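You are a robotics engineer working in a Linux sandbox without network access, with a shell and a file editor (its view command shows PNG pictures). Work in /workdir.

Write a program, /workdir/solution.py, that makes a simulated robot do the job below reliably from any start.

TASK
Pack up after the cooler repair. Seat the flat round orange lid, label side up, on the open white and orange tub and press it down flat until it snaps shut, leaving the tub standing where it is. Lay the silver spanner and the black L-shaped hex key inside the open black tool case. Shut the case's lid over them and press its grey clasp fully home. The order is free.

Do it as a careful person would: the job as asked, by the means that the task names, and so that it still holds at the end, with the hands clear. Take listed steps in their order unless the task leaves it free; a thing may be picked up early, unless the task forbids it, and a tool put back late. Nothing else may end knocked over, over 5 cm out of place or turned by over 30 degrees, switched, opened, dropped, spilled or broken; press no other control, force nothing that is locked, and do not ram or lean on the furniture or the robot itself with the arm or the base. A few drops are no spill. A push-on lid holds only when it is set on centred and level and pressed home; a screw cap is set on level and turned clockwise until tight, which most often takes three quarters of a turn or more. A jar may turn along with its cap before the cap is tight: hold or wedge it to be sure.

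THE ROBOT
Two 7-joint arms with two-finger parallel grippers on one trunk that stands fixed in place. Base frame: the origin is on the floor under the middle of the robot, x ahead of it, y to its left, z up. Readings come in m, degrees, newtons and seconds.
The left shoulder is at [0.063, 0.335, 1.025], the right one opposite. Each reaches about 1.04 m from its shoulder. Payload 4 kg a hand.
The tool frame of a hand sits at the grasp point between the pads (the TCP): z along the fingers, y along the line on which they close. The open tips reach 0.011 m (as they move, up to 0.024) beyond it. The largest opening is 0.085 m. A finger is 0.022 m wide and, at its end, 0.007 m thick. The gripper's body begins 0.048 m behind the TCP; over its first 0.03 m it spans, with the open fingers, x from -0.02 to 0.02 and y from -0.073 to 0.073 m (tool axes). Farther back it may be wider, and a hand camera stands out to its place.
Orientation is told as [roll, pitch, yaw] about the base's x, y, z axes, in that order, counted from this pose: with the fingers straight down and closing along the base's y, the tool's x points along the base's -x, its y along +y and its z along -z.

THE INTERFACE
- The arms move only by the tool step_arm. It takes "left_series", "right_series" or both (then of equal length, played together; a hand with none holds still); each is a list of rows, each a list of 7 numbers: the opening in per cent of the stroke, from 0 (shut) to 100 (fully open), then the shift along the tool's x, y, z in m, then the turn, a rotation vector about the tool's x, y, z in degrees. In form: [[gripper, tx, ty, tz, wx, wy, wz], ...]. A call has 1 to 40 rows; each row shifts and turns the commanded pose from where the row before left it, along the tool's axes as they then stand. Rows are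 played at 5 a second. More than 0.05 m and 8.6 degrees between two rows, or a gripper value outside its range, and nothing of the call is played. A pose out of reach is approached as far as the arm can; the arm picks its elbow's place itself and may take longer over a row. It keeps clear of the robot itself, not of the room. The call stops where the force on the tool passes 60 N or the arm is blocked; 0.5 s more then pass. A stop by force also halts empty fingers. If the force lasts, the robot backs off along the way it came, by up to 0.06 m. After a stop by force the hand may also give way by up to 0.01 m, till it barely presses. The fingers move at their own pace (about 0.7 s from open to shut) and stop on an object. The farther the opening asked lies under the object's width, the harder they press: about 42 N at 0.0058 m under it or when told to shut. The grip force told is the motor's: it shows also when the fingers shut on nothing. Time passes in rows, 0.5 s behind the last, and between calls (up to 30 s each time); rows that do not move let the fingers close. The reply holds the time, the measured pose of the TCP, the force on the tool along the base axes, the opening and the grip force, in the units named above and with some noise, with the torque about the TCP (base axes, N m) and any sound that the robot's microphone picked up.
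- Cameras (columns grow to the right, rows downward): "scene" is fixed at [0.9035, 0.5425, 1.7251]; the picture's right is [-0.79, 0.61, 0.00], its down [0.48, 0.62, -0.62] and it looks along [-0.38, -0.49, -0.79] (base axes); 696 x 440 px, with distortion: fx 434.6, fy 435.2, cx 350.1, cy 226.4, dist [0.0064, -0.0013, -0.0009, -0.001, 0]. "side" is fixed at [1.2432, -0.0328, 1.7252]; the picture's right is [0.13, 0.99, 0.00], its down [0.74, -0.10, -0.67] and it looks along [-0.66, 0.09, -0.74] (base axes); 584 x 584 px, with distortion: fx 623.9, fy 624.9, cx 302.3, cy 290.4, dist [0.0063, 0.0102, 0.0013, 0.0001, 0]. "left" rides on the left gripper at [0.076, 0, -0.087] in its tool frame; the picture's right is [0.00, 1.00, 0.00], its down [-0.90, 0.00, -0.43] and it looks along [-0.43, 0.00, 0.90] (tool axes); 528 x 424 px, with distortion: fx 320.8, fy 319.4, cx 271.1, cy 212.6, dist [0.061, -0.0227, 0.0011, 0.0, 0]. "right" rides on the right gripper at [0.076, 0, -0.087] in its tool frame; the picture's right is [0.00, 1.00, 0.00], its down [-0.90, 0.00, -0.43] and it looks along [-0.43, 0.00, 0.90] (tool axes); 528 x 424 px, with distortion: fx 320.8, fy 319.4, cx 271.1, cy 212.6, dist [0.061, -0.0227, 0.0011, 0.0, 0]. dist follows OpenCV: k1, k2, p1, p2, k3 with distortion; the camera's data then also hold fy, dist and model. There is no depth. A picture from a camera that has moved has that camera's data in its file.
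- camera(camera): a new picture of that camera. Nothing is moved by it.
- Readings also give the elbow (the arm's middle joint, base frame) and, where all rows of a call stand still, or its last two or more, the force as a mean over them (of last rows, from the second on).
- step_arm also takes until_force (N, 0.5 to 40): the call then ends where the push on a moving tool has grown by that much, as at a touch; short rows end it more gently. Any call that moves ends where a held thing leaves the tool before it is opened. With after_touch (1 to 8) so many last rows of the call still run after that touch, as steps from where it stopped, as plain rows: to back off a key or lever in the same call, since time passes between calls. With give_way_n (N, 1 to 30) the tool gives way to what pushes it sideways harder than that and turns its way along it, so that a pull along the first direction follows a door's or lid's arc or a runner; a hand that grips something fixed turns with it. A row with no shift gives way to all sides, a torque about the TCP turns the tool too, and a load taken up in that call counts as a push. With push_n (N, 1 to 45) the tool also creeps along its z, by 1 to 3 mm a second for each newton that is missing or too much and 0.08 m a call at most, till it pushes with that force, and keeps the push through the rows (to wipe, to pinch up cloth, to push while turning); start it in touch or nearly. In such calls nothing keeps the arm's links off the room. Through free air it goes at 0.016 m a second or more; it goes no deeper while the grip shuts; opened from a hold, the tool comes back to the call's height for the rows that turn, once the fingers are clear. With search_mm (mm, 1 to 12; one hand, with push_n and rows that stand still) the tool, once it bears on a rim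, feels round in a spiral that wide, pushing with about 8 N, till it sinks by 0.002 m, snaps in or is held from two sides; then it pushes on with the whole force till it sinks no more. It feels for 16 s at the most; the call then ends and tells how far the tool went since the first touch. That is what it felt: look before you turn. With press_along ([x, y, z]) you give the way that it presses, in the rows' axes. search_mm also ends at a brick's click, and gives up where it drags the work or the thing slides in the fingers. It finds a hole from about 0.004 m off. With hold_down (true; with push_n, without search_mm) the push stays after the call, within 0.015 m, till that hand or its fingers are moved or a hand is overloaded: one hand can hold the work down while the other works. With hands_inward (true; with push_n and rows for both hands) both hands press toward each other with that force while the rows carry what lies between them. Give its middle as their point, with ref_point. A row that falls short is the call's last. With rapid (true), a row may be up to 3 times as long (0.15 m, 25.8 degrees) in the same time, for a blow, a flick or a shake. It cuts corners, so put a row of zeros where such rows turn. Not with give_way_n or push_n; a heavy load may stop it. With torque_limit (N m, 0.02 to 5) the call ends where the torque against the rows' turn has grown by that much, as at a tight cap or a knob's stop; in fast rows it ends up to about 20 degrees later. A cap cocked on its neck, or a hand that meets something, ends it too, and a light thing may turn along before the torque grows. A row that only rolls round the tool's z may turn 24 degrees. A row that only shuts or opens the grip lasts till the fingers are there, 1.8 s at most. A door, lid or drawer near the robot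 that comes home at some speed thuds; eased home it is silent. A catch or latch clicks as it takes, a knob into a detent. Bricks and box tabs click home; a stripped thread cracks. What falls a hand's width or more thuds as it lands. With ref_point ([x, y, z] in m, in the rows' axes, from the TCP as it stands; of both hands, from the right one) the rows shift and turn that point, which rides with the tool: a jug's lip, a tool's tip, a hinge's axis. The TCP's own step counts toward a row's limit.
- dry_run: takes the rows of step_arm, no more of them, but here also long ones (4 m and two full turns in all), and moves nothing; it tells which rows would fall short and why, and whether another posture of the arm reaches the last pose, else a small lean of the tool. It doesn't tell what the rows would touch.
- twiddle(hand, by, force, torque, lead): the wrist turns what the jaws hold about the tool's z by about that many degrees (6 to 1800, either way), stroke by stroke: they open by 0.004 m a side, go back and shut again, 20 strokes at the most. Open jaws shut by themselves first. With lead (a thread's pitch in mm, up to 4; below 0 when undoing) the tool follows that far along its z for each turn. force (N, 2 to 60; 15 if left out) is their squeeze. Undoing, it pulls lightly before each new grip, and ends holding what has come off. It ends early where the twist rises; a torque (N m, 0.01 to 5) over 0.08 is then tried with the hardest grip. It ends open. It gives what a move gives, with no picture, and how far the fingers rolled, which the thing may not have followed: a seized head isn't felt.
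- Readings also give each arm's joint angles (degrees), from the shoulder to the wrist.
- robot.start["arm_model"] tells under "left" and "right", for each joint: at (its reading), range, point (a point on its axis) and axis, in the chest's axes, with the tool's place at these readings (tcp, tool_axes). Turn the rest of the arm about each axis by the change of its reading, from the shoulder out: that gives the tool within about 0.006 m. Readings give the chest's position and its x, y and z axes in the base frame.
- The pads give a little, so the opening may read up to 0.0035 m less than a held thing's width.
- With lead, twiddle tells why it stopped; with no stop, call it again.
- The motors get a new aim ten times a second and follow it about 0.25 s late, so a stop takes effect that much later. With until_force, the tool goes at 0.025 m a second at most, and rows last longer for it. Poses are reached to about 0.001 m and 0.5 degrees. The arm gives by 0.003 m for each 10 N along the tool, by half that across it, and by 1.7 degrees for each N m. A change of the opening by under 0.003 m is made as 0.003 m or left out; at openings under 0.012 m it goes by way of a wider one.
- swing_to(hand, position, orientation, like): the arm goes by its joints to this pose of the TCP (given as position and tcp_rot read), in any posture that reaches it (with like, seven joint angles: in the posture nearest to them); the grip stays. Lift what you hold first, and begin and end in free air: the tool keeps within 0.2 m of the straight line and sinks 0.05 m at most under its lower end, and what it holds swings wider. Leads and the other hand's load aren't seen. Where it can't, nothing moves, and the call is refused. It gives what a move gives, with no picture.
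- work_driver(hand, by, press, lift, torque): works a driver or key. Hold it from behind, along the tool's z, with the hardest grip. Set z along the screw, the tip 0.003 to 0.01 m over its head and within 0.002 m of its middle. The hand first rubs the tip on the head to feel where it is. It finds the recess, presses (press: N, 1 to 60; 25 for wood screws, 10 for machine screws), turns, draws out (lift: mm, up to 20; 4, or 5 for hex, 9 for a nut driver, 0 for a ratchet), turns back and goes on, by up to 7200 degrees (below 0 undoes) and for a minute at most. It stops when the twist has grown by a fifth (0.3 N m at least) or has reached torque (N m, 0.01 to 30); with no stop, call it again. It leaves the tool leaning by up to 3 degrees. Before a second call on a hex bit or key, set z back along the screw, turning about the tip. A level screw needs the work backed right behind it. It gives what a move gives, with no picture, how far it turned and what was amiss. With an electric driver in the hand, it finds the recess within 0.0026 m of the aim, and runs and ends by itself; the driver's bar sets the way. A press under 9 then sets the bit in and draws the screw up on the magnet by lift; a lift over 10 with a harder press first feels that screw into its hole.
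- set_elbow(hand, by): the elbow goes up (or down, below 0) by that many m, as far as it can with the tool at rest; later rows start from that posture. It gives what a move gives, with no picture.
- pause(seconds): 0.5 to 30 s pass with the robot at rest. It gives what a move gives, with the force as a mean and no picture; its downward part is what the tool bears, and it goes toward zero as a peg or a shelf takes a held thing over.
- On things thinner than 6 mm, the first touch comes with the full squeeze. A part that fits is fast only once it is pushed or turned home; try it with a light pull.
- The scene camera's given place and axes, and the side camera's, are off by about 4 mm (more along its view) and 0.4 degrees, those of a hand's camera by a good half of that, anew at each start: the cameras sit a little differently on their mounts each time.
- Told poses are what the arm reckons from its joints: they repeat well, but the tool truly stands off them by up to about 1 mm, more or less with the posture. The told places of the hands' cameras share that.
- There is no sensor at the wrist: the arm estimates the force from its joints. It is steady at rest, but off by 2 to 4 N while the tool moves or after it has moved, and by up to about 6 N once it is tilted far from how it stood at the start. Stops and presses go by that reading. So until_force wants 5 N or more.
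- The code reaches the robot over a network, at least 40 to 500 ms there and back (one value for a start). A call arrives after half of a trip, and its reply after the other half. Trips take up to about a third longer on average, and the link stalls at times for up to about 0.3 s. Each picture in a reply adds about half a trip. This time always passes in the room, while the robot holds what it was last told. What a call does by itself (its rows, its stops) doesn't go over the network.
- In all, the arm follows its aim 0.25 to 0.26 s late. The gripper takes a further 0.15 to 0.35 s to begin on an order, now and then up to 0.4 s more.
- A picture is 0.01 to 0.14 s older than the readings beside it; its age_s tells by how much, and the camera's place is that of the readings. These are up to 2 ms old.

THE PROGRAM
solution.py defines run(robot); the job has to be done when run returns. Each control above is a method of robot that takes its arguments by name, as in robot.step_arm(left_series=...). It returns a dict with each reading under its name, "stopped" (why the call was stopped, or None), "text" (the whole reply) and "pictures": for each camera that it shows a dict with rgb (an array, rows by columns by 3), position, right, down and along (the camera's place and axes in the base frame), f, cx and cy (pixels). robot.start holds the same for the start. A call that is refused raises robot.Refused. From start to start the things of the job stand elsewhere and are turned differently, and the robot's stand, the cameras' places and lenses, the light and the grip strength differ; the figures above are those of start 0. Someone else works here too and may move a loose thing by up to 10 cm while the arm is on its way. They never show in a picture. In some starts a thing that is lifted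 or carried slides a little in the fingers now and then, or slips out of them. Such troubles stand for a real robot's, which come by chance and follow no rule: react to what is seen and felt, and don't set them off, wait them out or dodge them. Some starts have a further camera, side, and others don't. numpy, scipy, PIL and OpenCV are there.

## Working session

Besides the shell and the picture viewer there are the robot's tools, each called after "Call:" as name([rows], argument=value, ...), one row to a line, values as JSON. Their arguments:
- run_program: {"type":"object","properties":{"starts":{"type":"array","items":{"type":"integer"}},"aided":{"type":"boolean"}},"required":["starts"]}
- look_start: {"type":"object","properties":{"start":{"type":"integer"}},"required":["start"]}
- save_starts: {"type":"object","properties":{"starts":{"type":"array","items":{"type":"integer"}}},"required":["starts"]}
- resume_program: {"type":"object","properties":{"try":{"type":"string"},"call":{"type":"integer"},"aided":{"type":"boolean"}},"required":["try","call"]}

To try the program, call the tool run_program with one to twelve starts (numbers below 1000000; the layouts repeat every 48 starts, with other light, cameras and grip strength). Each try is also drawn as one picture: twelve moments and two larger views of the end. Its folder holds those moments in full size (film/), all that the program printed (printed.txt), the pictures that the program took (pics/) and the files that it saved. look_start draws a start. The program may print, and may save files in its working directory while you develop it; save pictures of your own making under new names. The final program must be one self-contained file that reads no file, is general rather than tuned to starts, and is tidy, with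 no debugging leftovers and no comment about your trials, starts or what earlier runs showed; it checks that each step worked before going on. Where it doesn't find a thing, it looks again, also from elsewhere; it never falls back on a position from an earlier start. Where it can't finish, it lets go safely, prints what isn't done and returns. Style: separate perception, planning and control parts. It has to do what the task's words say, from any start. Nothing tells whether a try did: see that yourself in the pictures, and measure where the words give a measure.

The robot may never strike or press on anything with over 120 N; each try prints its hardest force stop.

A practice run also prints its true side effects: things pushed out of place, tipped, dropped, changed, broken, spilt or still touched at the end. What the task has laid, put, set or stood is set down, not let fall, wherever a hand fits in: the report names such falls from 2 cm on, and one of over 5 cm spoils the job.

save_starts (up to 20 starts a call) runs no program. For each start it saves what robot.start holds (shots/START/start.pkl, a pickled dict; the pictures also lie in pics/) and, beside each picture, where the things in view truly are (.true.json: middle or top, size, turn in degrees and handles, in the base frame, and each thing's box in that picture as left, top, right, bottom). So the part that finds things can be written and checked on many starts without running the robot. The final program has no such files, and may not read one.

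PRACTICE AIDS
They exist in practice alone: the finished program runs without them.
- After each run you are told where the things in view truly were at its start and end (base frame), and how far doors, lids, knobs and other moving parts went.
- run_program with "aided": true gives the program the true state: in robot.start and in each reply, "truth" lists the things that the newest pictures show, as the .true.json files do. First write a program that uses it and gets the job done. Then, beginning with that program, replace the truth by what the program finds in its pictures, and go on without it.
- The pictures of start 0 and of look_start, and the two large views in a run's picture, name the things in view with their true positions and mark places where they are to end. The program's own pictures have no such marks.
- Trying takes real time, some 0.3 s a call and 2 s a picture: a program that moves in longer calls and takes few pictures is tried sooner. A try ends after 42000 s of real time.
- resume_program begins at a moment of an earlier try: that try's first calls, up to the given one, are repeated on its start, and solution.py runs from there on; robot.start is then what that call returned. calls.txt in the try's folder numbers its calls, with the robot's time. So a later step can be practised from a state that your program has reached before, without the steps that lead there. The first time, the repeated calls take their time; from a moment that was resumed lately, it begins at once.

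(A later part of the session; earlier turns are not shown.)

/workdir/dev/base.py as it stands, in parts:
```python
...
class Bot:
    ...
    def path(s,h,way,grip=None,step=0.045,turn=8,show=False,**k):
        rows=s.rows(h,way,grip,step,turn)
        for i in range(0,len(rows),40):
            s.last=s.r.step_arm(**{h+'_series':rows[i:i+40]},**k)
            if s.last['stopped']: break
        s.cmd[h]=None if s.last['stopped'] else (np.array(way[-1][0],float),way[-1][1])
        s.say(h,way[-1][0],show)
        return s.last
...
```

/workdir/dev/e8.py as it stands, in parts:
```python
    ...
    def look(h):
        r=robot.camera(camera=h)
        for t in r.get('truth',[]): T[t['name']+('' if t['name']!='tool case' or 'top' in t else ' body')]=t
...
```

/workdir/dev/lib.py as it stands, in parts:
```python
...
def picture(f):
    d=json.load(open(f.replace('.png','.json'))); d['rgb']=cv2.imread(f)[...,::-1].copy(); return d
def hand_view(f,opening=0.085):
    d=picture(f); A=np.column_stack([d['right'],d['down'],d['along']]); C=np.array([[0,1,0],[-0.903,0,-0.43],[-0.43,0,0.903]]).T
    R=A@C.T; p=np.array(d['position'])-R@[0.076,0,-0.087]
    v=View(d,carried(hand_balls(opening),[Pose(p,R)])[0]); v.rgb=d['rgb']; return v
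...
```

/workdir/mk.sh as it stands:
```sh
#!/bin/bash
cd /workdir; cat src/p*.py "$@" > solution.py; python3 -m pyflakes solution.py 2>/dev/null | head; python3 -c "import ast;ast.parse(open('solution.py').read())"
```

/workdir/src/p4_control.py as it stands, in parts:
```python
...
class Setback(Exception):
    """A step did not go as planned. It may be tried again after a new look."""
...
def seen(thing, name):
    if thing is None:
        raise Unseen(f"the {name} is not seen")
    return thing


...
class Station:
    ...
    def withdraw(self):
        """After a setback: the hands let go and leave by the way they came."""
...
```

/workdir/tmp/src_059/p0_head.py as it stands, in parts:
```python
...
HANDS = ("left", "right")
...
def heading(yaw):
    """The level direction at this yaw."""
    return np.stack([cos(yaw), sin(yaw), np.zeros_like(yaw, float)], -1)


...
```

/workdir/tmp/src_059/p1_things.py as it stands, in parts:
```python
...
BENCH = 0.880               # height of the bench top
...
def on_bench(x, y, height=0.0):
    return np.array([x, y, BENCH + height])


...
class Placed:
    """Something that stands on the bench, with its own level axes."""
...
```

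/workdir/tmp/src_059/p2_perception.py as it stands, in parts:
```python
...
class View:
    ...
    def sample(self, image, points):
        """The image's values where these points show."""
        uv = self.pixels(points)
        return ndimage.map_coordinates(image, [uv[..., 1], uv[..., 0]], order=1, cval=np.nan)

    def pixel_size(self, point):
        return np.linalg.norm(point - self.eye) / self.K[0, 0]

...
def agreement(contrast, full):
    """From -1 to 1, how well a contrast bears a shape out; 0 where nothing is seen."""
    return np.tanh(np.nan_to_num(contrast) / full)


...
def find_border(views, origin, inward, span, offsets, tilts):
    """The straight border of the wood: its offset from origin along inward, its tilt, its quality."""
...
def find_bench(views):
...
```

```bash
cd /workdir && PYTHONPATH=. python3 - <<'E'
from dev.ed import sub
sub('p2','''            total += np.sum(agreement(wood - np.fmax(floor, far), 0.3))
''','''            floor = np.fmax(floor, far)
            contrast = np.where(floor < 0.7 * wood, wood - floor, np.minimum(wood - floor, 0))  # planks differ too
            total += np.sum(agreement(contrast, 0.3))
''')
E
cat > dev/t_edge.py <<'E'
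exec(open('/workdir/dev/lib.py').read())
warnings.simplefilter('ignore')
def fb(V):
    x,t,q=find_border(V, on_bench(0, 0), heading(0), (-0.6, 0.6),np.arange(0.15, 0.7, 0.004), range(-6, 7, 2))
    front = Placed(x, 0, t)
    e,_,q2=find_border(V, front.origin, -front.axes[:, 1], (0.02, 0.5),np.arange(-0.9, -0.3, 0.004), [0])
    return x,t,q,e,q2
for n in range(36,48):
    P=f'/workdir/runs/059_start{n}/pics/'
    fs=[f for f in sorted(glob.glob(P+'*.png'),key=lambda f:int(os.path.basename(f).split('_')[0])) if ('left' in f or 'right' in f) and '000_' not in f]
    V=[hand_view(f) for f in fs[:3]]
    r=fb(V); x=r[0] if n!=46 else 0.28
    # the best rival that is not the true edge
    rv=find_border(V, on_bench(0, 0), heading(0), (-0.6, 0.6),np.arange(x+0.04, 0.7, 0.004), range(-6, 7, 2))
    qs=[]
    for f in fs[3:]:
        d=picture(f)
        v=hand_view(f); look=v.eye+v.axes[:,2]*(BENCH-v.eye[2])/v.axes[2,2]
        if v.eye[2]<1.13 and v.axes[2,2]<-0.3 and abs(look[0]-x-0.05)<0.15 and 0.1<look[1]<0.45 and int(os.path.basename(f).split('_')[0])>int(os.path.basename(fs[-10]).split('_')[0]):
            o,_,q=find_border([v],on_bench(x,0.27),heading(0),(-0.15,0.15),np.arange(-0.016,0.017,0.001),[0]); qs.append((os.path.basename(f)[:-4],round(o*1000,1),round(float(q),2)))
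    print(n,np.round(r,3),'rival',np.round(rv,2),qs)
E
python3 dev/t_edge.py
```

```text
36 [ 0.432 -0.188  0.915 -0.652  0.809] rival [0.47 5.5  0.07] [('207_left', np.float64(1.5), 0.8), ('214_left', np.float64(0.5), 0.31)]
37 [ 0.432  0.062  0.863 -0.654  0.822] rival [0.47 5.56 0.06] [('158_left', np.float64(-1.0), 0.81), ('166_left', np.float64(-1.2), 0.32)]
38 [ 0.431  0.     0.885 -0.598  0.754] rival [0.47 5.06 0.05] []
39 [ 0.48  -0.062  1.257 -0.65   0.74 ] rival [0.52 5.75 0.1 ] [('185_left', np.float64(1.5), 0.82), ('192_left', np.float64(1.3), 0.3)]
40 [ 0.381 -0.062  0.768 -0.592  0.677] rival [ 0.53  3.88 -0.05] [('182_left', np.float64(0.8), 0.81), ('190_left', np.float64(-1.0), 0.38)]
41 [ 0.431  0.062  0.872 -0.546  0.999] rival [ 0.55  4.   -0.06] [('205_left', np.float64(-0.7), 0.7), ('213_left', np.float64(-0.7), 0.38)]
42 [ 0.481 -0.062  1.208 -0.556  1.126] rival [ 0.67  0.06 -0.11] [('160_left', np.float64(3.0), 0.7), ('168_left', np.float64(2.8), 0.41)]
43 [ 0.38  -0.062  0.689 -0.601  0.661] rival [ 0.53  3.81 -0.04] [('225_left', np.float64(3.0), 0.83), ('232_left', np.float64(2.8), 0.37)]
44 [ 0.431  0.125  0.83  -0.597  0.76 ] rival [0.47 5.25 0.03] [('215_left', np.float64(1.8), 0.83), ('223_left', np.float64(0.3), 0.36)]
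45 [ 0.381 -0.438  0.581 -0.599  0.681] rival [0.42 5.56 0.06] [('209_left', np.float64(4.8), 0.84), ('217_left', np.float64(4.8), 0.42)]
46 [ 0.284  0.062  0.329 -0.644  0.496] rival [ 0.42  2.   -0.04] [('452_left', np.float64(5.0), 0.66), ('470_left', np.float64(5.0), 0.66), ('489_left', np.float64(5.0), 0.66), ('497_left', np.float64(3.0), 0.7)]
47 [ 0.432 -0.312  0.886 -0.697  0.917] rival [0.48 5.5  0.05] [('165_left', np.float64(1.5), 0.72), ('173_left', np.float64(0.5), 0.2)]
```

```bash
cd /workdir && cat > dev/t_edge2.py <<'E'
exec(open('/workdir/dev/lib.py').read())
warnings.simplefilter('ignore')
for n in sorted(map(int,os.listdir('/workdir/shots'))):
    V=[hand_view(glob.glob(f'/workdir/shots/{n}/pics/*{h}.png')[0]) for h in HANDS]
    x,t,q=find_border(V, on_bench(0, 0), heading(0), (-0.6, 0.6),np.arange(0.15, 0.7, 0.004), range(-6, 7, 2))
    rv=find_border(V, on_bench(0, 0), heading(0), (-0.6, 0.6),np.arange(x+0.06, 0.7, 0.004), [0])
    rs=[]
    for v in V:
        line=on_bench(x,0)+np.arange(-0.6,0.6,0.01)[:,None]*np.array([0,1,0]); g=2*v.pixel_size(on_bench(x,0))*heading(0)
        w,f,far=v.sample(v.warm,np.stack([line+g,line-g,line-8*g])); rs.append(round(float(np.nanpercentile(np.fmax(f,far)/w,60)),2))
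    print(n,round(x,3),round(float(q),2),'rival',round(float(rv[2]),2),rs,end=' | ' if n%2==0 else '\n')
E
python3 dev/t_edge2.py; grep -n "def survey_pose" -A22 src/p3*.py
```

```text
0 0.476 1.17 rival -0.02 [0.5, 0.5] | 1 0.477 0.92 rival -0.04 [0.43, 0.52]
2 0.479 0.63 rival -0.01 [0.87, 0.59] | 3 0.479 0.67 rival 0.04 [0.53, 0.63]
4 0.429 0.6 rival -0.02 [0.67, 0.59] | 5 0.428 0.91 rival -0.03 [0.39, 0.48]
6 0.43 1.13 rival -0.05 [0.43, 0.48] | 7 0.43 1.08 rival -0.04 [0.43, 0.47]
8 0.428 1.05 rival -0.03 [0.59, 0.47] | 9 0.378 0.8 rival -0.04 [0.52, 0.43]
10 0.429 1.06 rival -0.05 [0.48, 0.51] | 11 0.382 0.85 rival 0.01 [0.48, 0.47]
12 0.427 0.59 rival 0.01 [0.46, 0.54] | 13 0.428 1.14 rival -0.11 [0.48, 0.47]
14 0.379 1.06 rival -0.03 [0.48, 0.43] | 15 0.433 0.87 rival -0.06 [0.5, 0.46]
16 0.428 0.88 rival -0.05 [0.37, 0.44] | 17 0.432 0.75 rival 0.07 [0.49, 0.47]
18 0.429 1.12 rival -0.03 [0.5, 0.45] | 19 0.431 0.8 rival 0.01 [0.39, 0.52]
20 0.425 0.91 rival 0.06 [0.44, 0.5] | 21 0.479 1.19 rival -0.02 [0.47, 0.5]
22 0.431 0.85 rival -0.06 [0.47, 0.61] | 23 0.38 1.07 rival -0.09 [0.42, 0.52]
24 0.475 0.91 rival -0.05 [0.41, 0.52] | 25 0.427 0.87 rival -0.05 [0.36, 0.44]
26 0.477 0.87 rival -0.0 [0.33, 0.47] | 27 0.376 0.75 rival 0.0 [0.41, 0.53]
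28 0.428 0.8 rival 0.13 [0.37, 0.55] | 29 0.281 0.94 rival -0.07 [0.43, 0.39]
30 0.427 0.86 rival -0.06 [0.41, 0.49] | 31 0.428 0.73 rival -0.05 [0.54, 0.6]
32 0.428 1.03 rival -0.09 [0.63, 0.45] | 33 0.472 0.9 rival -0.01 [0.68, 0.57]
34 0.427 0.9 rival -0.08 [0.32, 0.49] | 35 0.429 0.9 rival -0.02 [0.36, 0.47]
352:def survey_pose(y, x=0.44):
353-    """High over the bench's front, with the camera looking down and ahead."""
354-    return Pose(np.array([x, y, 1.35]), tool_axes(leaning(43, 0), heading(0)))
355-
356-
357-def parking_options(hand):
358-    """Out of the other arm's way, with a view of this side of the bench."""
359-    ys = (0.36, 0.46, 0.58) if hand == "left" else (-0.38, -0.48, -0.6)
360-    return [Option(i, hand, [survey_pose(y)], STROKE) for i, y in enumerate(ys)]
361-
362-
363-def viewing_options(planner, target, hands=HANDS, avoid=()):
364-    """Poses from which a hand's camera has a free sight of the target, away from the eyes in avoid."""
365-    for hand in hands:
366-        outward = yaw_of(target - planner.arms[hand].shoulder)
367-        other_arm = planner.other_arm(hand)
368-        for far, tilt, swivel in itertools.product((0.4, 0.5, 0.62, 0.74), (5, 18, 32, 44, 54), (0, -35, 35, -70, 70)):
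369-            sight = leaning(tilt, outward + swivel)
370-            eye = target - far * sight
371-            line = np.linspace(target - 0.12 * sight, eye, 10)
372-            if planner.room(np.column_stack([line, np.linspace(0.05, 0.02, 10)])[None], other_arm) < -0.01:
373-                continue
374-            across = np.cross(UP, heading(outward + swivel))
```

```bash
cd /workdir && PYTHONPATH=. python3 - <<'E'
from dev.ed import sub
sub('p4','''def planned(plan, purpose):''','''class Knock(Unseen):
    """An arm has met something in what was taken for free air."""


def planned(plan, purpose):''')
sub('p4','''    def move(self, hand, poses, pace=FAST):
''','''    def stoppage(self, hand):
        """The setback that it means when a move through free air has been stopped."""
        reason = self.readings["stopped"]
        return (Knock if "force" in reason else Setback)(f"the {hand} arm was stopped: {reason}")

    def move(self, hand, poses, pace=FAST):
''')
sub('p4','''                raise Setback(f"the {hand} hand was stopped: {self.readings['stopped']}")
''','''                raise self.stoppage(hand)
''')
sub('p4','''            raise Setback(f"the {hand} arm was stopped: {self.readings['stopped']}")
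''','''            raise self.stoppage(hand)
''')
sub('p4','''seen(scene.bench or find_bench(views), "bench")''','''seen(find_bench(views) or scene.bench, "bench")''')
sub('p5','''    search = station.scene.bench is None
''','''    search, knocks = station.scene.bench is None, 0
''')
sub('p5','''            station.withdraw()
    return False
''','''            station.withdraw()
            knocks += isinstance(setback, Knock)
            if knocks > 1:
                break
    return False
''')
E
grep -rhoE "stopped[^;]*;" runs/*/printed.txt | sed -E 's/[0-9]+/N/g' | sort | uniq -c | sort -rn | head; ./mk.sh; awk 'length>120' src/*.py; grep -n "search" src/p5*.py
```

```text
     46 stopped: stopped in row N (right hand): the held thing left the tool;
     10 stopped: stopped (left hand): the force on the tool passed its limit at N N (the readings are from after the stop);
      9 stopped in row N (left hand): the force on the tool changed by as much as was asked;
      8 stopped: stopped (right hand): the force on the tool passed its limit at N N (the readings are from after the stop);
      5 stopped in row N (left hand): the arm was blocked;
      4 stopped: stopped (right hand): the held thing left the tool;
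      3 stopped: stopped in row N (left hand): the held thing left the tool;
      3 stopped in row N (right hand): the force on the tool changed by as much as was asked;
      2 stopped in row N (right hand): the arm was blocked;
      1 stopped': None, 'text': 'left hand would fall short: row N (row N: joint N at its end (N is at the shoulder);
10:    search, knocks = station.scene.bench is None, 0
13:            if search:
17:            search = False
22:            search = search or isinstance(setback, Unseen)
```

```bash
cd /workdir && PYTHONPATH=. python3 - <<'E'
from dev.ed import sub
sub('p4','''(Knock if "force" in reason else Setback)''','''(Setback if "held thing" in reason else Knock)''')
E
./mk.sh
```

```text
(no output)
```

Call:
run_program(starts=[38,46,86,94])

```text
start 38: the program ran to its end; ended at 463 s after 254 calls; force stops 0; side effects: none; picture: runs/061_start38/film.png
truly, at the start (base frame, m): hand cleaner tub middle [0.605, 0.463, 0.925], turned 161.0 degrees; spanner middle [0.722, -0.491, 0.883], turned -85.0 degrees; tool case top [0.725, 0.105, 0.884], turned 179.0 degrees; hex key middle [0.513, -0.151, 0.882], turned -35.0 degrees; tool case lid middle [0.831, 0.104, 1.01], turned to 92.1 degrees (shut 0.0, open 105.0); tool case clasp middle [0.607, 0.106, 0.889], turned to 75.0 degrees (shut 0.0, open 75.0)
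truly, at the end (base frame, m): hand cleaner tub middle [0.606, 0.464, 0.925], turned 161.0 degrees; tool case top [0.735, 0.102, 0.884], turned -180.0 degrees; hex key middle [0.728, 0.145, 0.886], turned -50.0 degrees; tool case lid middle [0.735, 0.102, 0.91], turned to -0.0 degrees (shut 0.0, open 105.0); tool case clasp middle [0.625, 0.101, 0.905], turned to 0.0 degrees (shut 0.0, open 75.0); lid middle [0.606, 0.464, 0.968], turned -78.0 degrees
truly, parts that move: tool case lid turns from 0 (shut) to 105 (open) degrees: 92.1 at the start, -0 to 105 on the way, -0 at the end; tool case clasp turns from 0 (shut) to 75 (open) degrees: 75 at the start, -0 to 75 on the way, 0 at the end; cooler latch turns from 0 (shut) to 90 (open) degrees: -0 at the start, -0 to -0 on the way, -0 at the end; cooler lid turns from 0 (shut) to 100 (open) degrees: -0 at the start, -0 to -0 on the way, -0 at the end; plain end carrying handle turns from 0 (shut) to 168 (open) degrees: -0 at the start, -0 to -0 on the way, -0 at the end
setback: the right arm was stopped: stopped in row 14 (right hand): the held thing left the tool; the commanded pose is now the measured one
setback: the right arm was stopped: stopped in row 6 (right hand): the held thing left the tool; the commanded pose is now the measured one
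done

start 46: the program ran to its end; ended at 368 s after 214 calls; force stops 0; side effects: none; picture: runs/061_start46/film.png
truly, at the start (base frame, m): hand cleaner tub middle [0.499, 0.488, 0.925], turned 142.0 degrees; spanner middle [0.591, -0.459, 0.883], turned -145.0 degrees; tool case top [0.611, 0.106, 0.884], turned 104.0 degrees; hex key middle [0.519, -0.101, 0.882], turned -157.0 degrees; tool case lid middle [0.637, 0.003, 1.01], turned to 92.1 degrees (shut 0.0, open 105.0); tool case clasp middle [0.583, 0.22, 0.889], turned to 75.0 degrees (shut 0.0, open 75.0); lid middle [0.37, 0.32, 0.885], turned -90.0 degrees; tool case middle [0.628, 0.113, 0.893], turned 104.0 degrees
truly, at the end (base frame, m): hand cleaner tub middle [0.499, 0.488, 0.925], turned 142.0 degrees; tool case top [0.619, 0.106, 0.884], turned 105.0 degrees; tool case lid middle [0.619, 0.106, 0.91], turned to -0.0 degrees (shut 0.0, open 105.0); tool case clasp middle [0.592, 0.212, 0.905], turned to 0.0 degrees (shut 0.0, open 75.0); lid middle [0.499, 0.488, 0.968], turned -68.0 degrees
truly, parts that move: tool case lid turns from 0 (shut) to 105 (open) degrees: 92.1 at the start, -0 to 105 on the way, -0 at the end; tool case clasp turns from 0 (shut) to 75 (open) degrees: 75 at the start, -0 to 75 on the way, 0 at the end; cooler latch turns from 0 (shut) to 90 (open) degrees: -0 at the start, -0 to -0 on the way, -0 at the end; cooler lid turns from 0 (shut) to 100 (open) degrees: -0 at the start, -0 to -0 on the way, -0 at the end; plain end carrying handle turns from 0 (shut) to 168 (open) degrees: -0 at the start, -0 to -0 on the way, -0 at the end
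done

start 86: the program ran to its end; ended at 433 s after 256 calls; force stops 0; side effects: none; picture: runs/061_start86/film.png
truly, at the start (base frame, m): hand cleaner tub middle [0.605, 0.463, 0.925], turned 161.0 degrees; spanner middle [0.722, -0.491, 0.883], turned -85.0 degrees; tool case top [0.725, 0.105, 0.884], turned 179.0 degrees; hex key middle [0.513, -0.151, 0.882], turned -35.0 degrees; tool case lid middle [0.831, 0.104, 1.01], turned to 92.1 degrees (shut 0.0, open 105.0); tool case clasp middle [0.607, 0.106, 0.889], turned to 75.0 degrees (shut 0.0, open 75.0)
truly, at the end (base frame, m): hand cleaner tub middle [0.605, 0.463, 0.925], turned 161.0 degrees; spanner middle [0.723, 0.077, 0.887], turned 50.0 degrees; tool case top [0.736, 0.106, 0.884], turned 179.0 degrees; hex key middle [0.727, 0.148, 0.886], turned -134.0 degrees; tool case lid middle [0.735, 0.106, 0.91], turned to -0.0 degrees (shut 0.0, open 105.0); tool case clasp middle [0.626, 0.109, 0.905], turned to 0.0 degrees (shut 0.0, open 75.0); lid middle [0.605, 0.463, 0.968], turned -79.0 degrees
truly, parts that move: tool case lid turns from 0 (shut) to 105 (open) degrees: 92.1 at the start, -0 to 105 on the way, -0 at the end; tool case clasp turns from 0 (shut) to 75 (open) degrees: 75 at the start, -0 to 75 on the way, 0 at the end; cooler latch turns from 0 (shut) to 90 (open) degrees: -0 at the start, -0 to -0 on the way, -0 at the end; cooler lid turns from 0 (shut) to 100 (open) degrees: -0 at the start, -0 to -0 on the way, -0 at the end; plain end carrying handle turns from 0 (shut) to 168 (open) degrees: -0 at the start, -0 to -0 on the way, -0 at the end
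setback: the left arm was stopped: stopped in row 7 (left hand): the held thing left the tool; the commanded pose is now the measured one
done

start 94: the program ran to its end; ended at 386 s after 213 calls; force stops 0; side effects: none; picture: runs/061_start94/film.png
truly, at the start (base frame, m): hand cleaner tub middle [0.499, 0.488, 0.925], turned 142.0 degrees; spanner middle [0.591, -0.459, 0.883], turned -145.0 degrees; tool case top [0.611, 0.106, 0.884], turned 104.0 degrees; hex key middle [0.519, -0.101, 0.882], turned -157.0 degrees; tool case lid middle [0.637, 0.003, 1.01], turned to 92.1 degrees (shut 0.0, open 105.0); tool case clasp middle [0.583, 0.22, 0.889], turned to 75.0 degrees (shut 0.0, open 75.0); lid middle [0.37, 0.32, 0.885], turned -90.0 degrees; tool case middle [0.628, 0.113, 0.893], turned 104.0 degrees
truly, at the end (base frame, m): hand cleaner tub middle [0.499, 0.488, 0.925], turned 142.0 degrees; spanner middle [0.613, 0.117, 0.887], turned -143.0 degrees; tool case top [0.618, 0.106, 0.884], turned 104.0 degrees; hex key middle [0.562, 0.14, 0.886], turned -157.0 degrees; tool case lid middle [0.618, 0.107, 0.91], turned to -0.0 degrees (shut 0.0, open 105.0); tool case clasp middle [0.591, 0.213, 0.905], turned to 0.0 degrees (shut 0.0, open 75.0); lid middle [0.499, 0.488, 0.968], turned -70.0 degrees
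truly, parts that move: tool case lid turns from 0 (shut) to 105 (open) degrees: 92.1 at the start, -0 to 105 on the way, -0 at the end; tool case clasp turns from 0 (shut) to 75 (open) degrees: 75 at the start, -0 to 75 on the way, 0 at the end; cooler latch turns from 0 (shut) to 90 (open) degrees: -0 at the start, -0 to -0 on the way, -0 at the end; cooler lid turns from 0 (shut) to 100 (open) degrees: -0 at the start, -0 to -0 on the way, -0 at the end; plain end carrying handle turns from 0 (shut) to 168 (open) degrees: -0 at the start, -0 to -0 on the way, -0 at the end
done
```

```bash
cd /workdir && PYTHONPATH=. python3 - <<'E'
from dev.ed import sub
sub('p5','''                return True
        except''','''                return True
            station.failed += station.at_work.values()      # if that has changed nothing, another way is preferred
        except''')
E
./mk.sh; awk 'length>120' src/*.py; sed -n 1,30p src/p5*.py; rm -rf tmp/src_061; cp -r src tmp/src_061
```

```text
# ================================================================ the job

TRIES, ROUNDS = 9, 2


def carry_out(station, step):
    """Repeats a step, each time after a new look, until it tells that it is done."""
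    search, knocks = station.scene.bench is None, 0
    for tried in range(TRIES):
        try:
            if search:
                station.survey(thorough=tried > 0)
            else:
                station.glance()
            search = False
            if step(station):
                return True
            station.failed += station.at_work.values()      # if that has changed nothing, another way is preferred
        except (Setback, ValueError) as setback:    # a fit may break down on a poor picture
            print(f"setback: {setback}")
            search = search or isinstance(setback, Unseen)
            station.withdraw()
            knocks += isinstance(setback, Knock)
            if knocks > 1:
                break
    return False
```

Call:
run_program(starts=[192,193,194,195,196,197,198,199,200,201,202,203])

```text
start 192: the program ran to its end; ended at 498 s after 253 calls; force stops 0; side effects: none; picture: runs/062_start192/film.png
truly, at the start (base frame, m): hand cleaner tub middle [0.891, 0.255, 0.925], turned 29.0 degrees; spanner middle [0.73, -0.285, 0.883], turned 25.0 degrees; tool case top [0.646, 0.104, 0.884], turned -73.0 degrees; hex key middle [0.575, -0.242, 0.882], turned -22.0 degrees; tool case lid middle [0.615, 0.206, 1.01], turned to 92.1 degrees (shut 0.0, open 105.0); tool case clasp middle [0.68, -0.009, 0.889], turned to 75.0 degrees (shut 0.0, open 75.0)
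truly, at the end (base frame, m): hand cleaner tub middle [0.891, 0.255, 0.925], turned 29.0 degrees; spanner middle [0.657, 0.08, 0.887], turned 23.0 degrees; tool case top [0.647, 0.11, 0.884], turned -75.0 degrees; hex key middle [0.63, 0.135, 0.886], turned 18.0 degrees; tool case lid middle [0.647, 0.109, 0.91], turned to -0.0 degrees (shut 0.0, open 105.0); tool case clasp middle [0.675, 0.003, 0.905], turned to 0.0 degrees (shut 0.0, open 75.0)
truly, parts that move: tool case lid turns from 0 (shut) to 105 (open) degrees: 92.1 at the start, -0 to 104.8 on the way, -0 at the end; tool case clasp turns from 0 (shut) to 75 (open) degrees: 75 at the start, -0 to 75 on the way, 0 at the end; cooler latch turns from 0 (shut) to 90 (open) degrees: -0 at the start, -0 to -0 on the way, -0 at the end; cooler lid turns from 0 (shut) to 100 (open) degrees: -0 at the start, -0 to -0 on the way, -0 at the end; plain end carrying handle turns from 0 (shut) to 168 (open) degrees: -0 at the start, -0 to -0 on the way, -0 at the end
setback: the right arm was stopped: stopped in row 7 (right hand): the held thing left the tool; the commanded pose is now the measured one
setback: the tub is not where it was
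done

start 193: the program ran to its end; ended at 462 s after 268 calls; force stops 0; side effects: none; picture: runs/062_start193/film.png
truly, at the start (base frame, m): hand cleaner tub middle [0.67, 0.438, 0.925], turned -98.0 degrees; spanner middle [0.742, -0.505, 0.883], turned 101.0 degrees; tool case top [0.834, 0.069, 0.884], turned -111.0 degrees; hex key middle [0.567, -0.313, 0.882], turned 97.0 degrees; tool case lid middle [0.872, 0.168, 1.01], turned to 92.1 degrees (shut 0.0, open 105.0); tool case clasp middle [0.792, -0.041, 0.889], turned to 75.0 degrees (shut 0.0, open 75.0); lid middle [0.57, 0.27, 0.885], turned -90.0 degrees
truly, at the end (base frame, m): hand cleaner tub middle [0.67, 0.438, 0.925], turned -98.0 degrees; spanner middle [0.809, 0.071, 0.887], turned -154.0 degrees; tool case top [0.837, 0.064, 0.884], turned -111.0 degrees; hex key middle [0.84, 0.024, 0.886], turned 3.0 degrees; tool case lid middle [0.837, 0.063, 0.91], turned to -0.0 degrees (shut 0.0, open 105.0); tool case clasp middle [0.798, -0.039, 0.905], turned to 0.0 degrees (shut 0.0, open 75.0)
truly, parts that move: tool case lid turns from 0 (shut) to 105 (open) degrees: 92.1 at the start, -0 to 105 on the way, -0 at the end; tool case clasp turns from 0 (shut) to 75 (open) degrees: 75 at the start, -0 to 75 on the way, 0 at the end; cooler latch turns from 0 (shut) to 90 (open) degrees: -0 at the start, -0 to -0 on the way, -0 at the end; cooler lid turns from 0 (shut) to 100 (open) degrees: -0 at the start, -0 to -0 on the way, -0 at the end; plain end carrying handle turns from 0 (shut) to 168 (open) degrees: -0 at the start, -0 to -0 on the way, -0 at the end
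setback: the hex key is not in the fingers
done

start 194: the program ran to its end; ended at 399 s after 204 calls; force stops 0; side effects: none; picture: runs/062_start194/film.png
truly, at the start (base frame, m): hand cleaner tub middle [0.616, 0.463, 0.925], turned 3.0 degrees; spanner middle [0.845, -0.46, 0.883], turned -165.0 degrees; tool case top [0.579, -0.092, 0.884], turned -10.0 degrees; hex key middle [0.77, -0.318, 0.882], turned 138.0 degrees; tool case lid middle [0.474, -0.073, 1.01], turned to 92.1 degrees (shut 0.0, open 105.0); tool case clasp middle [0.695, -0.113, 0.889], turned to 75.0 degrees (shut 0.0, open 75.0); lid middle [0.57, 0.27, 0.885], turned -90.0 degrees; tool case middle [0.579, -0.11, 0.893], turned -10.0 degrees
truly, at the end (base frame, m): hand cleaner tub middle [0.616, 0.463, 0.925], turned 3.0 degrees; spanner middle [0.625, -0.114, 0.887], turned -104.0 degrees; tool case top [0.579, -0.096, 0.884], turned -10.0 degrees; hex key middle [0.584, -0.084, 0.886], turned -101.0 degrees; tool case lid middle [0.579, -0.096, 0.91], turned to -0.0 degrees (shut 0.0, open 105.0); tool case clasp middle [0.687, -0.115, 0.905], turned to 0.0 degrees (shut 0.0, open 75.0); lid middle [0.616, 0.463, 0.968], turned -77.0 degrees
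truly, parts that move: tool case lid turns from 0 (shut) to 105 (open) degrees: 92.1 at the start, -0 to 104.5 on the way, -0 at the end; tool case clasp turns from 0 (shut) to 75 (open) degrees: 75 at the start, -0 to 75 on the way, 0 at the end; cooler latch turns from 0 (shut) to 90 (open) degrees: -0 at the start, -0 to -0 on the way, -0 at the end; cooler lid turns from 0 (shut) to 100 (open) degrees: -0 at the start, -0 to -0 on the way, -0 at the end; plain end carrying handle turns from 0 (shut) to 168 (open) degrees: -0 at the start, -0 to -0 on the way, -0 at the end
done

start 195: the program ran to its end; ended at 371 s after 207 calls; force stops 0; side effects: none; picture: runs/062_start195/film.png
truly, at the start (base frame, m): hand cleaner tub middle [0.75, 0.282, 0.925], turned 104.0 degrees; spanner middle [0.771, -0.16, 0.883], turned 15.0 degrees; tool case top [0.592, 0.042, 0.884], turned 80.0 degrees; hex key middle [0.626, -0.305, 0.882], turned 28.0 degrees; tool case lid middle [0.574, -0.063, 1.01], turned to 92.1 degrees (shut 0.0, open 105.0); tool case clasp middle [0.612, 0.158, 0.889], turned to 75.0 degrees (shut 0.0, open 75.0)
truly, at the end (base frame, m): hand cleaner tub middle [0.75, 0.282, 0.925], turned 104.0 degrees; spanner middle [0.615, 0.053, 0.887], turned 15.0 degrees; tool case top [0.595, 0.042, 0.884], turned 80.0 degrees; hex key middle [0.625, 0.039, 0.891], turned 26.0 degrees; tool case lid middle [0.595, 0.042, 0.91], turned to -0.0 degrees (shut 0.0, open 105.0); tool case clasp middle [0.614, 0.15, 0.905], turned to 0.0 degrees (shut 0.0, open 75.0)
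truly, parts that move: tool case lid turns from 0 (shut) to 105 (open) degrees: 92.1 at the start, -0 to 105 on the way, -0 at the end; tool case clasp turns from 0 (shut) to 75 (open) degrees: 75 at the start, -0 to 75 on the way, 0 at the end; cooler latch turns from 0 (shut) to 90 (open) degrees: -0 at the start, -0 to -0 on the way, -0 at the end; plain end carrying handle turns from 0 (shut) to 168 (open) degrees: -0 at the start, -0 to -0 on the way, -0 at the end; cooler lid turns from 0 (shut) to 100 (open) degrees: -0 at the start, -0 to -0 on the way, -0 at the end
done

start 196: the program ran to its end; ended at 363 s after 204 calls; force stops 0; side effects: none; picture: runs/062_start196/film.png
truly, at the start (base frame, m): hand cleaner tub middle [0.808, 0.218, 0.925], turned 70.0 degrees; spanner middle [0.726, -0.235, 0.883], turned 163.0 degrees; tool case top [0.543, 0.046, 0.884], turned -23.0 degrees; hex key middle [0.72, -0.43, 0.882], turned 49.0 degrees; tool case lid middle [0.424, 0.096, 1.006], turned to 105.0 degrees (shut 0.0, open 105.0); tool case clasp middle [0.651, 0.0, 0.889], turned to 75.0 degrees (shut 0.0, open 75.0)
truly, at the end (base frame, m): hand cleaner tub middle [0.808, 0.218, 0.925], turned 70.0 degrees; spanner middle [0.565, 0.052, 0.887], turned -137.0 degrees; tool case top [0.545, 0.049, 0.884], turned -23.0 degrees; hex key middle [0.552, -0.014, 0.886], turned 20.0 degrees; tool case lid middle [0.545, 0.048, 0.91], turned to -0.0 degrees (shut 0.0, open 105.0); tool case clasp middle [0.646, 0.006, 0.905], turned to 0.0 degrees (shut 0.0, open 75.0)
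truly, parts that move: tool case lid turns from 0 (shut) to 105 (open) degrees: 105 at the start, -0 to 105 on the way, -0 at the end; tool case clasp turns from 0 (shut) to 75 (open) degrees: 75 at the start, -0 to 75 on the way, 0 at the end; cooler latch turns from 0 (shut) to 90 (open) degrees: -0 at the start, -0 to -0 on the way, -0 at the end; plain end carrying handle turns from 0 (shut) to 168 (open) degrees: -0 at the start, -0 to -0 on the way, -0 at the end; cooler lid turns from 0 (shut) to 100 (open) degrees: -0 at the start, -0 to -0 on the way, -0 at the end
done

start 197: the program ran to its end; ended at 433 s after 209 calls; force stops 0; side effects: none; picture: runs/062_start197/film.png
truly, at the start (base frame, m): hand cleaner tub middle [0.696, 0.323, 0.925], turned 56.0 degrees; spanner middle [0.658, -0.431, 0.883], turned -75.0 degrees; tool case top [0.624, -0.092, 0.884], turned 95.0 degrees; hex key middle [0.607, -0.273, 0.882], turned -120.0 degrees; tool case lid middle [0.634, -0.198, 1.01], turned to 92.1 degrees (shut 0.0, open 105.0); tool case clasp middle [0.613, 0.025, 0.889], turned to 75.0 degrees (shut 0.0, open 75.0)
truly, at the end (base frame, m): hand cleaner tub middle [0.696, 0.323, 0.925], turned 56.0 degrees; spanner middle [0.615, -0.082, 0.887], turned -16.0 degrees; tool case top [0.632, -0.098, 0.884], turned 95.0 degrees; tool case lid middle [0.632, -0.097, 0.91], turned to -0.0 degrees (shut 0.0, open 105.0); tool case clasp middle [0.623, 0.012, 0.905], turned to 0.0 degrees (shut 0.0, open 75.0)
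truly, parts that move: tool case lid turns from 0 (shut) to 105 (open) degrees: 92.1 at the start, -0 to 105 on the way, -0 at the end; tool case clasp turns from 0 (shut) to 75 (open) degrees: 75 at the start, -0 to 75 on the way, 0 at the end; cooler latch turns from 0 (shut) to 90 (open) degrees: -0 at the start, -0 to -0 on the way, -0 at the end; cooler lid turns from 0 (shut) to 100 (open) degrees: -0 at the start, -0 to -0 on the way, -0 at the end; plain end carrying handle turns from 0 (shut) to 168 (open) degrees: -0 at the start, -0 to -0 on the way, -0 at the end
done

start 198: the program ran to its end; ended at 511 s after 266 calls; force stops 0; side effects: none; picture: runs/062_start198/film.png
truly, at the start (base frame, m): hand cleaner tub middle [0.581, 0.433, 0.925], turned 84.0 degrees; spanner middle [0.708, -0.427, 0.883], turned 175.0 degrees; tool case top [0.75, -0.001, 0.884], turned 91.0 degrees; hex key middle [0.554, -0.395, 0.882], turned -161.0 degrees; tool case lid middle [0.751, -0.108, 1.01], turned to 92.1 degrees (shut 0.0, open 105.0); tool case clasp middle [0.748, 0.117, 0.889], turned to 75.0 degrees (shut 0.0, open 75.0); lid middle [0.52, 0.22, 0.885], turned -90.0 degrees
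truly, at the end (base frame, m): hand cleaner tub middle [0.581, 0.433, 0.925], turned 84.0 degrees; spanner middle [0.773, -0.04, 0.887], turned -157.0 degrees; tool case top [0.75, -0.002, 0.884], turned 91.0 degrees; hex key middle [0.714, 0.041, 0.886], turned 179.0 degrees; tool case lid middle [0.75, -0.002, 0.91], turned to -0.0 degrees (shut 0.0, open 105.0); tool case clasp middle [0.748, 0.108, 0.905], turned to 0.0 degrees (shut 0.0, open 75.0); lid middle [0.581, 0.433, 0.968], turned -81.0 degrees
truly, parts that move: tool case lid turns from 0 (shut) to 105 (open) degrees: 92.1 at the start, -0 to 93.8 on the way, -0 at the end; tool case clasp turns from 0 (shut) to 75 (open) degrees: 75 at the start, -0 to 75 on the way, 0 at the end; cooler latch turns from 0 (shut) to 90 (open) degrees: -0 at the start, -0 to -0 on the way, -0 at the end; cooler lid turns from 0 (shut) to 100 (open) degrees: -0 at the start, -0 to -0 on the way, -0 at the end; plain end carrying handle turns from 0 (shut) to 168 (open) degrees: -0 at the start, -0 to -0 on the way, -0 at the end
setback: the right arm was stopped: stopped in row 7 (right hand): the held thing left the tool; the commanded pose is now the measured one
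setback: swing_to was refused: it found no way there; nothing moved
done

start 199: the program ran to its end; ended at 392 s after 225 calls; force stops 0; side effects: none; picture: runs/062_start199/film.png
truly, at the start (base frame, m): hand cleaner tub middle [0.665, 0.276, 0.925], turned -98.0 degrees; spanner middle [0.789, -0.264, 0.883], turned 117.0 degrees; tool case top [0.671, 0.002, 0.884], turned 155.0 degrees; hex key middle [0.59, -0.281, 0.882], turned 71.0 degrees; tool case lid middle [0.768, -0.043, 1.01], turned to 92.1 degrees (shut 0.0, open 105.0); tool case clasp middle [0.564, 0.051, 0.889], turned to 75.0 degrees (shut 0.0, open 75.0)
truly, at the end (base frame, m): hand cleaner tub middle [0.665, 0.276, 0.925], turned -98.0 degrees; spanner middle [0.639, -0.059, 0.887], turned 133.0 degrees; tool case top [0.674, 0.004, 0.884], turned 155.0 degrees; hex key middle [0.665, 0.051, 0.886], turned 72.0 degrees; tool case lid middle [0.673, 0.004, 0.91], turned to -0.0 degrees (shut 0.0, open 105.0); tool case clasp middle [0.574, 0.051, 0.905], turned to 0.0 degrees (shut 0.0, open 75.0); lid middle [0.665, 0.276, 0.968], turned -103.0 degrees
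truly, parts that move: tool case lid turns from 0 (shut) to 105 (open) degrees: 92.1 at the start, -0 to 105 on the way, -0 at the end; tool case clasp turns from 0 (shut) to 75 (open) degrees: 75 at the start, -0 to 75 on the way, 0 at the end; cooler latch turns from 0 (shut) to 90 (open) degrees: -0 at the start, -0 to -0 on the way, -0 at the end; cooler lid turns from 0 (shut) to 100 (open) degrees: -0 at the start, -0 to -0 on the way, -0 at the end; plain end carrying handle turns from 0 (shut) to 168 (open) degrees: -0 at the start, -0 to -0 on the way, -0 at the end
done

start 200: the program ran to its end; ended at 401 s after 237 calls; force stops 0; side effects: none; picture: runs/062_start200/film.png
truly, at the start (base frame, m): hand cleaner tub middle [0.563, 0.48, 0.925], turned 58.0 degrees; spanner middle [0.462, -0.335, 0.883], turned -64.0 degrees; tool case top [0.735, 0.1, 0.884], turned 1.0 degrees; hex key middle [0.579, -0.336, 0.882], turned -60.0 degrees; tool case lid middle [0.629, 0.099, 1.01], turned to 92.1 degrees (shut 0.0, open 105.0); tool case clasp middle [0.853, 0.101, 0.889], turned to 75.0 degrees (shut 0.0, open 75.0)
truly, at the end (base frame, m): hand cleaner tub middle [0.563, 0.48, 0.925], turned 58.0 degrees; spanner middle [0.752, 0.064, 0.887], turned -123.0 degrees; tool case top [0.737, 0.094, 0.884], turned 0.0 degrees; hex key middle [0.722, 0.144, 0.886], turned -90.0 degrees; tool case lid middle [0.737, 0.094, 0.91], turned to -0.0 degrees (shut 0.0, open 105.0); tool case clasp middle [0.847, 0.094, 0.905], turned to 0.0 degrees (shut 0.0, open 75.0); lid middle [0.563, 0.48, 0.968], turned -65.0 degrees
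truly, parts that move: tool case lid turns from 0 (shut) to 105 (open) degrees: 92.1 at the start, -0 to 105 on the way, -0 at the end; tool case clasp turns from 0 (shut) to 75 (open) degrees: 75 at the start, -0 to 75 on the way, 0 at the end; cooler latch turns from 0 (shut) to 90 (open) degrees: -0 at the start, -0 to -0 on the way, -0 at the end; plain end carrying handle turns from 0 (shut) to 168 (open) degrees: -0 at the start, -0 to -0 on the way, -0 at the end
done

start 201: the program ran to its end; ended at 456 s after 269 calls; force stops 0; side effects: none; picture: runs/062_start201/film.png
truly, at the start (base frame, m): hand cleaner tub middle [0.639, 0.303, 0.925], turned 69.0 degrees; spanner middle [0.53, -0.403, 0.883], turned -30.0 degrees; tool case top [0.535, 0.025, 0.884], turned -148.0 degrees; hex key middle [0.441, -0.28, 0.882], turned 17.0 degrees; tool case lid middle [0.626, 0.081, 1.01], turned to 92.1 degrees (shut 0.0, open 105.0); tool case clasp middle [0.435, -0.037, 0.889], turned to 75.0 degrees (shut 0.0, open 75.0); tool case middle [0.523, 0.038, 0.893], turned -148.0 degrees
truly, at the end (base frame, m): hand cleaner tub middle [0.639, 0.303, 0.925], turned 69.0 degrees; spanner middle [0.541, 0.007, 0.887], turned -29.0 degrees; tool case top [0.541, 0.022, 0.884], turned -149.0 degrees; hex key middle [0.546, 0.079, 0.886], turned -46.0 degrees; tool case lid middle [0.541, 0.022, 0.91], turned to -0.0 degrees (shut 0.0, open 105.0); tool case clasp middle [0.447, -0.035, 0.905], turned to 0.0 degrees (shut 0.0, open 75.0); lid middle [0.639, 0.303, 0.968], turned -104.0 degrees
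truly, parts that move: tool case lid turns from 0 (shut) to 105 (open) degrees: 92.1 at the start, -0 to 105 on the way, -0 at the end; tool case clasp turns from 0 (shut) to 75 (open) degrees: 75 at the start, -0 to 75 on the way, 0 at the end; cooler latch turns from 0 (shut) to 90 (open) degrees: -0 at the start, -0 to -0 on the way, -0 at the end; plain end carrying handle turns from 0 (shut) to 168 (open) degrees: -0 at the start, -0 to -0 on the way, -0 at the end
setback: the spanner is not in the fingers
setback: the right arm was stopped: stopped in row 7 (right hand): the held thing left the tool; the commanded pose is now the measured one
done

start 202: the program ran to its end; ended at 537 s after 277 calls; force stops 0; side effects: none; picture: runs/062_start202/film.png
truly, at the start (base frame, m): hand cleaner tub middle [0.623, 0.368, 0.925], turned -5.0 degrees; spanner middle [0.609, -0.485, 0.883], turned 45.0 degrees; tool case top [0.729, 0.025, 0.884], turned -4.0 degrees; hex key middle [0.609, -0.349, 0.882], turned -110.0 degrees; tool case lid middle [0.623, 0.031, 1.01], turned to 92.1 degrees (shut 0.0, open 105.0); tool case clasp middle [0.846, 0.018, 0.889], turned to 75.0 degrees (shut 0.0, open 75.0); lid middle [0.52, 0.22, 0.885], turned -90.0 degrees
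truly, at the end (base frame, m): hand cleaner tub middle [0.625, 0.369, 0.925], turned -5.0 degrees; spanner middle [0.74, 0.0, 0.887], turned 47.0 degrees; tool case top [0.724, 0.037, 0.884], turned -5.0 degrees; hex key middle [0.762, 0.081, 0.886], turned -141.0 degrees; tool case lid middle [0.724, 0.037, 0.91], turned to -0.0 degrees (shut 0.0, open 105.0); tool case clasp middle [0.834, 0.027, 0.905], turned to 0.0 degrees (shut 0.0, open 75.0); lid middle [0.625, 0.369, 0.968], turned -89.0 degrees
truly, parts that move: tool case lid turns from 0 (shut) to 105 (open) degrees: 92.1 at the start, -0 to 105 on the way, -0 at the end; tool case clasp turns from 0 (shut) to 75 (open) degrees: 75 at the start, -0 to 75 on the way, 0 at the end; cooler latch turns from 0 (shut) to 90 (open) degrees: -0 at the start, -0 to -0 on the way, -0 at the end; cooler lid turns from 0 (shut) to 100 (open) degrees: -0 at the start, -0 to -0 on the way, -0 at the end; plain end carrying handle turns from 0 (shut) to 168 (open) degrees: -0 at the start, -0 to -0 on the way, -0 at the end
setback: the spanner is not in the fingers
done

start 203: the program ran to its end; ended at 395 s after 224 calls; force stops 0; side effects: none; picture: runs/062_start203/film.png
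truly, at the start (base frame, m): hand cleaner tub middle [0.61, 0.407, 0.925], turned -170.0 degrees; spanner middle [0.597, -0.409, 0.883], turned 69.0 degrees; tool case top [0.517, 0.038, 0.884], turned 70.0 degrees; hex key middle [0.474, -0.466, 0.882], turned -157.0 degrees; tool case lid middle [0.48, -0.062, 1.01], turned to 92.1 degrees (shut 0.0, open 105.0); tool case clasp middle [0.558, 0.148, 0.889], turned to 75.0 degrees (shut 0.0, open 75.0); lid middle [0.47, 0.32, 0.885], turned -90.0 degrees; tool case middle [0.535, 0.035, 0.893], turned 70.0 degrees
truly, at the end (base frame, m): hand cleaner tub middle [0.61, 0.407, 0.925], turned -170.0 degrees; spanner middle [0.542, 0.051, 0.887], turned 8.0 degrees; tool case top [0.522, 0.037, 0.884], turned 69.0 degrees; hex key middle [0.5, 0.085, 0.886], turned 173.0 degrees; tool case lid middle [0.522, 0.037, 0.91], turned to -0.0 degrees (shut 0.0, open 105.0); tool case clasp middle [0.56, 0.14, 0.905], turned to 0.0 degrees (shut 0.0, open 75.0); lid middle [0.61, 0.407, 0.968], turned -91.0 degrees
truly, parts that move: tool case lid turns from 0 (shut) to 105 (open) degrees: 92.1 at the start, -0 to 92.1 on the way, -0 at the end; tool case clasp turns from 0 (shut) to 75 (open) degrees: 75 at the start, -0 to 75 on the way, 0 at the end; cooler latch turns from 0 (shut) to 90 (open) degrees: -0 at the start, -0 to -0 on the way, -0 at the end; cooler lid turns from 0 (shut) to 100 (open) degrees: -0 at the start, -0 to -0 on the way, -0 at the end; plain end carrying handle turns from 0 (shut) to 168 (open) degrees: -0 at the start, -0 to -0 on the way, -0 at the end
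done
```

```bash
cd /workdir && cat dev/t_last.py; python3 dev/t_last.py 062; ls runs/062_start195/pics | grep png | tr '\n' ' '
```

```text
import glob,sys,cv2,numpy as np
sys.path.insert(0,'/workdir'); from mont import mont
ds=sorted([d for r in sys.argv[1:] for d in glob.glob(f'/workdir/runs/{r}_start*')],key=lambda d:int(d.split('start')[1]))
mont([sorted(glob.glob(d+'/film/*.png'))[-1] for d in ds],'/workdir/tmp/m1.png',4,0.62)
000_left.png 000_right.png 000_scene.png 000_side.png 005_left.png 006_right.png 010_left.png 015_scene.png 016_side.png 021_right.png 030_scene.png 031_side.png 035_scene.png 036_side.png 043_scene.png 044_side.png 045_right.png 049_left.png 050_right.png 051_scene.png 052_side.png 057_right.png 066_scene.png 067_side.png 071_scene.png 072_side.png 079_scene.png 080_side.png 081_right.png 084_left.png 086_right.png 091_right.png 106_left.png 107_right.png 111_left.png 122_left.png 149_left.png 150_right.png 151_left.png 152_right.png 157_left.png 165_left.png 186_left.png 188_left.png 191_left.png 200_left.png 213_left.png 
```

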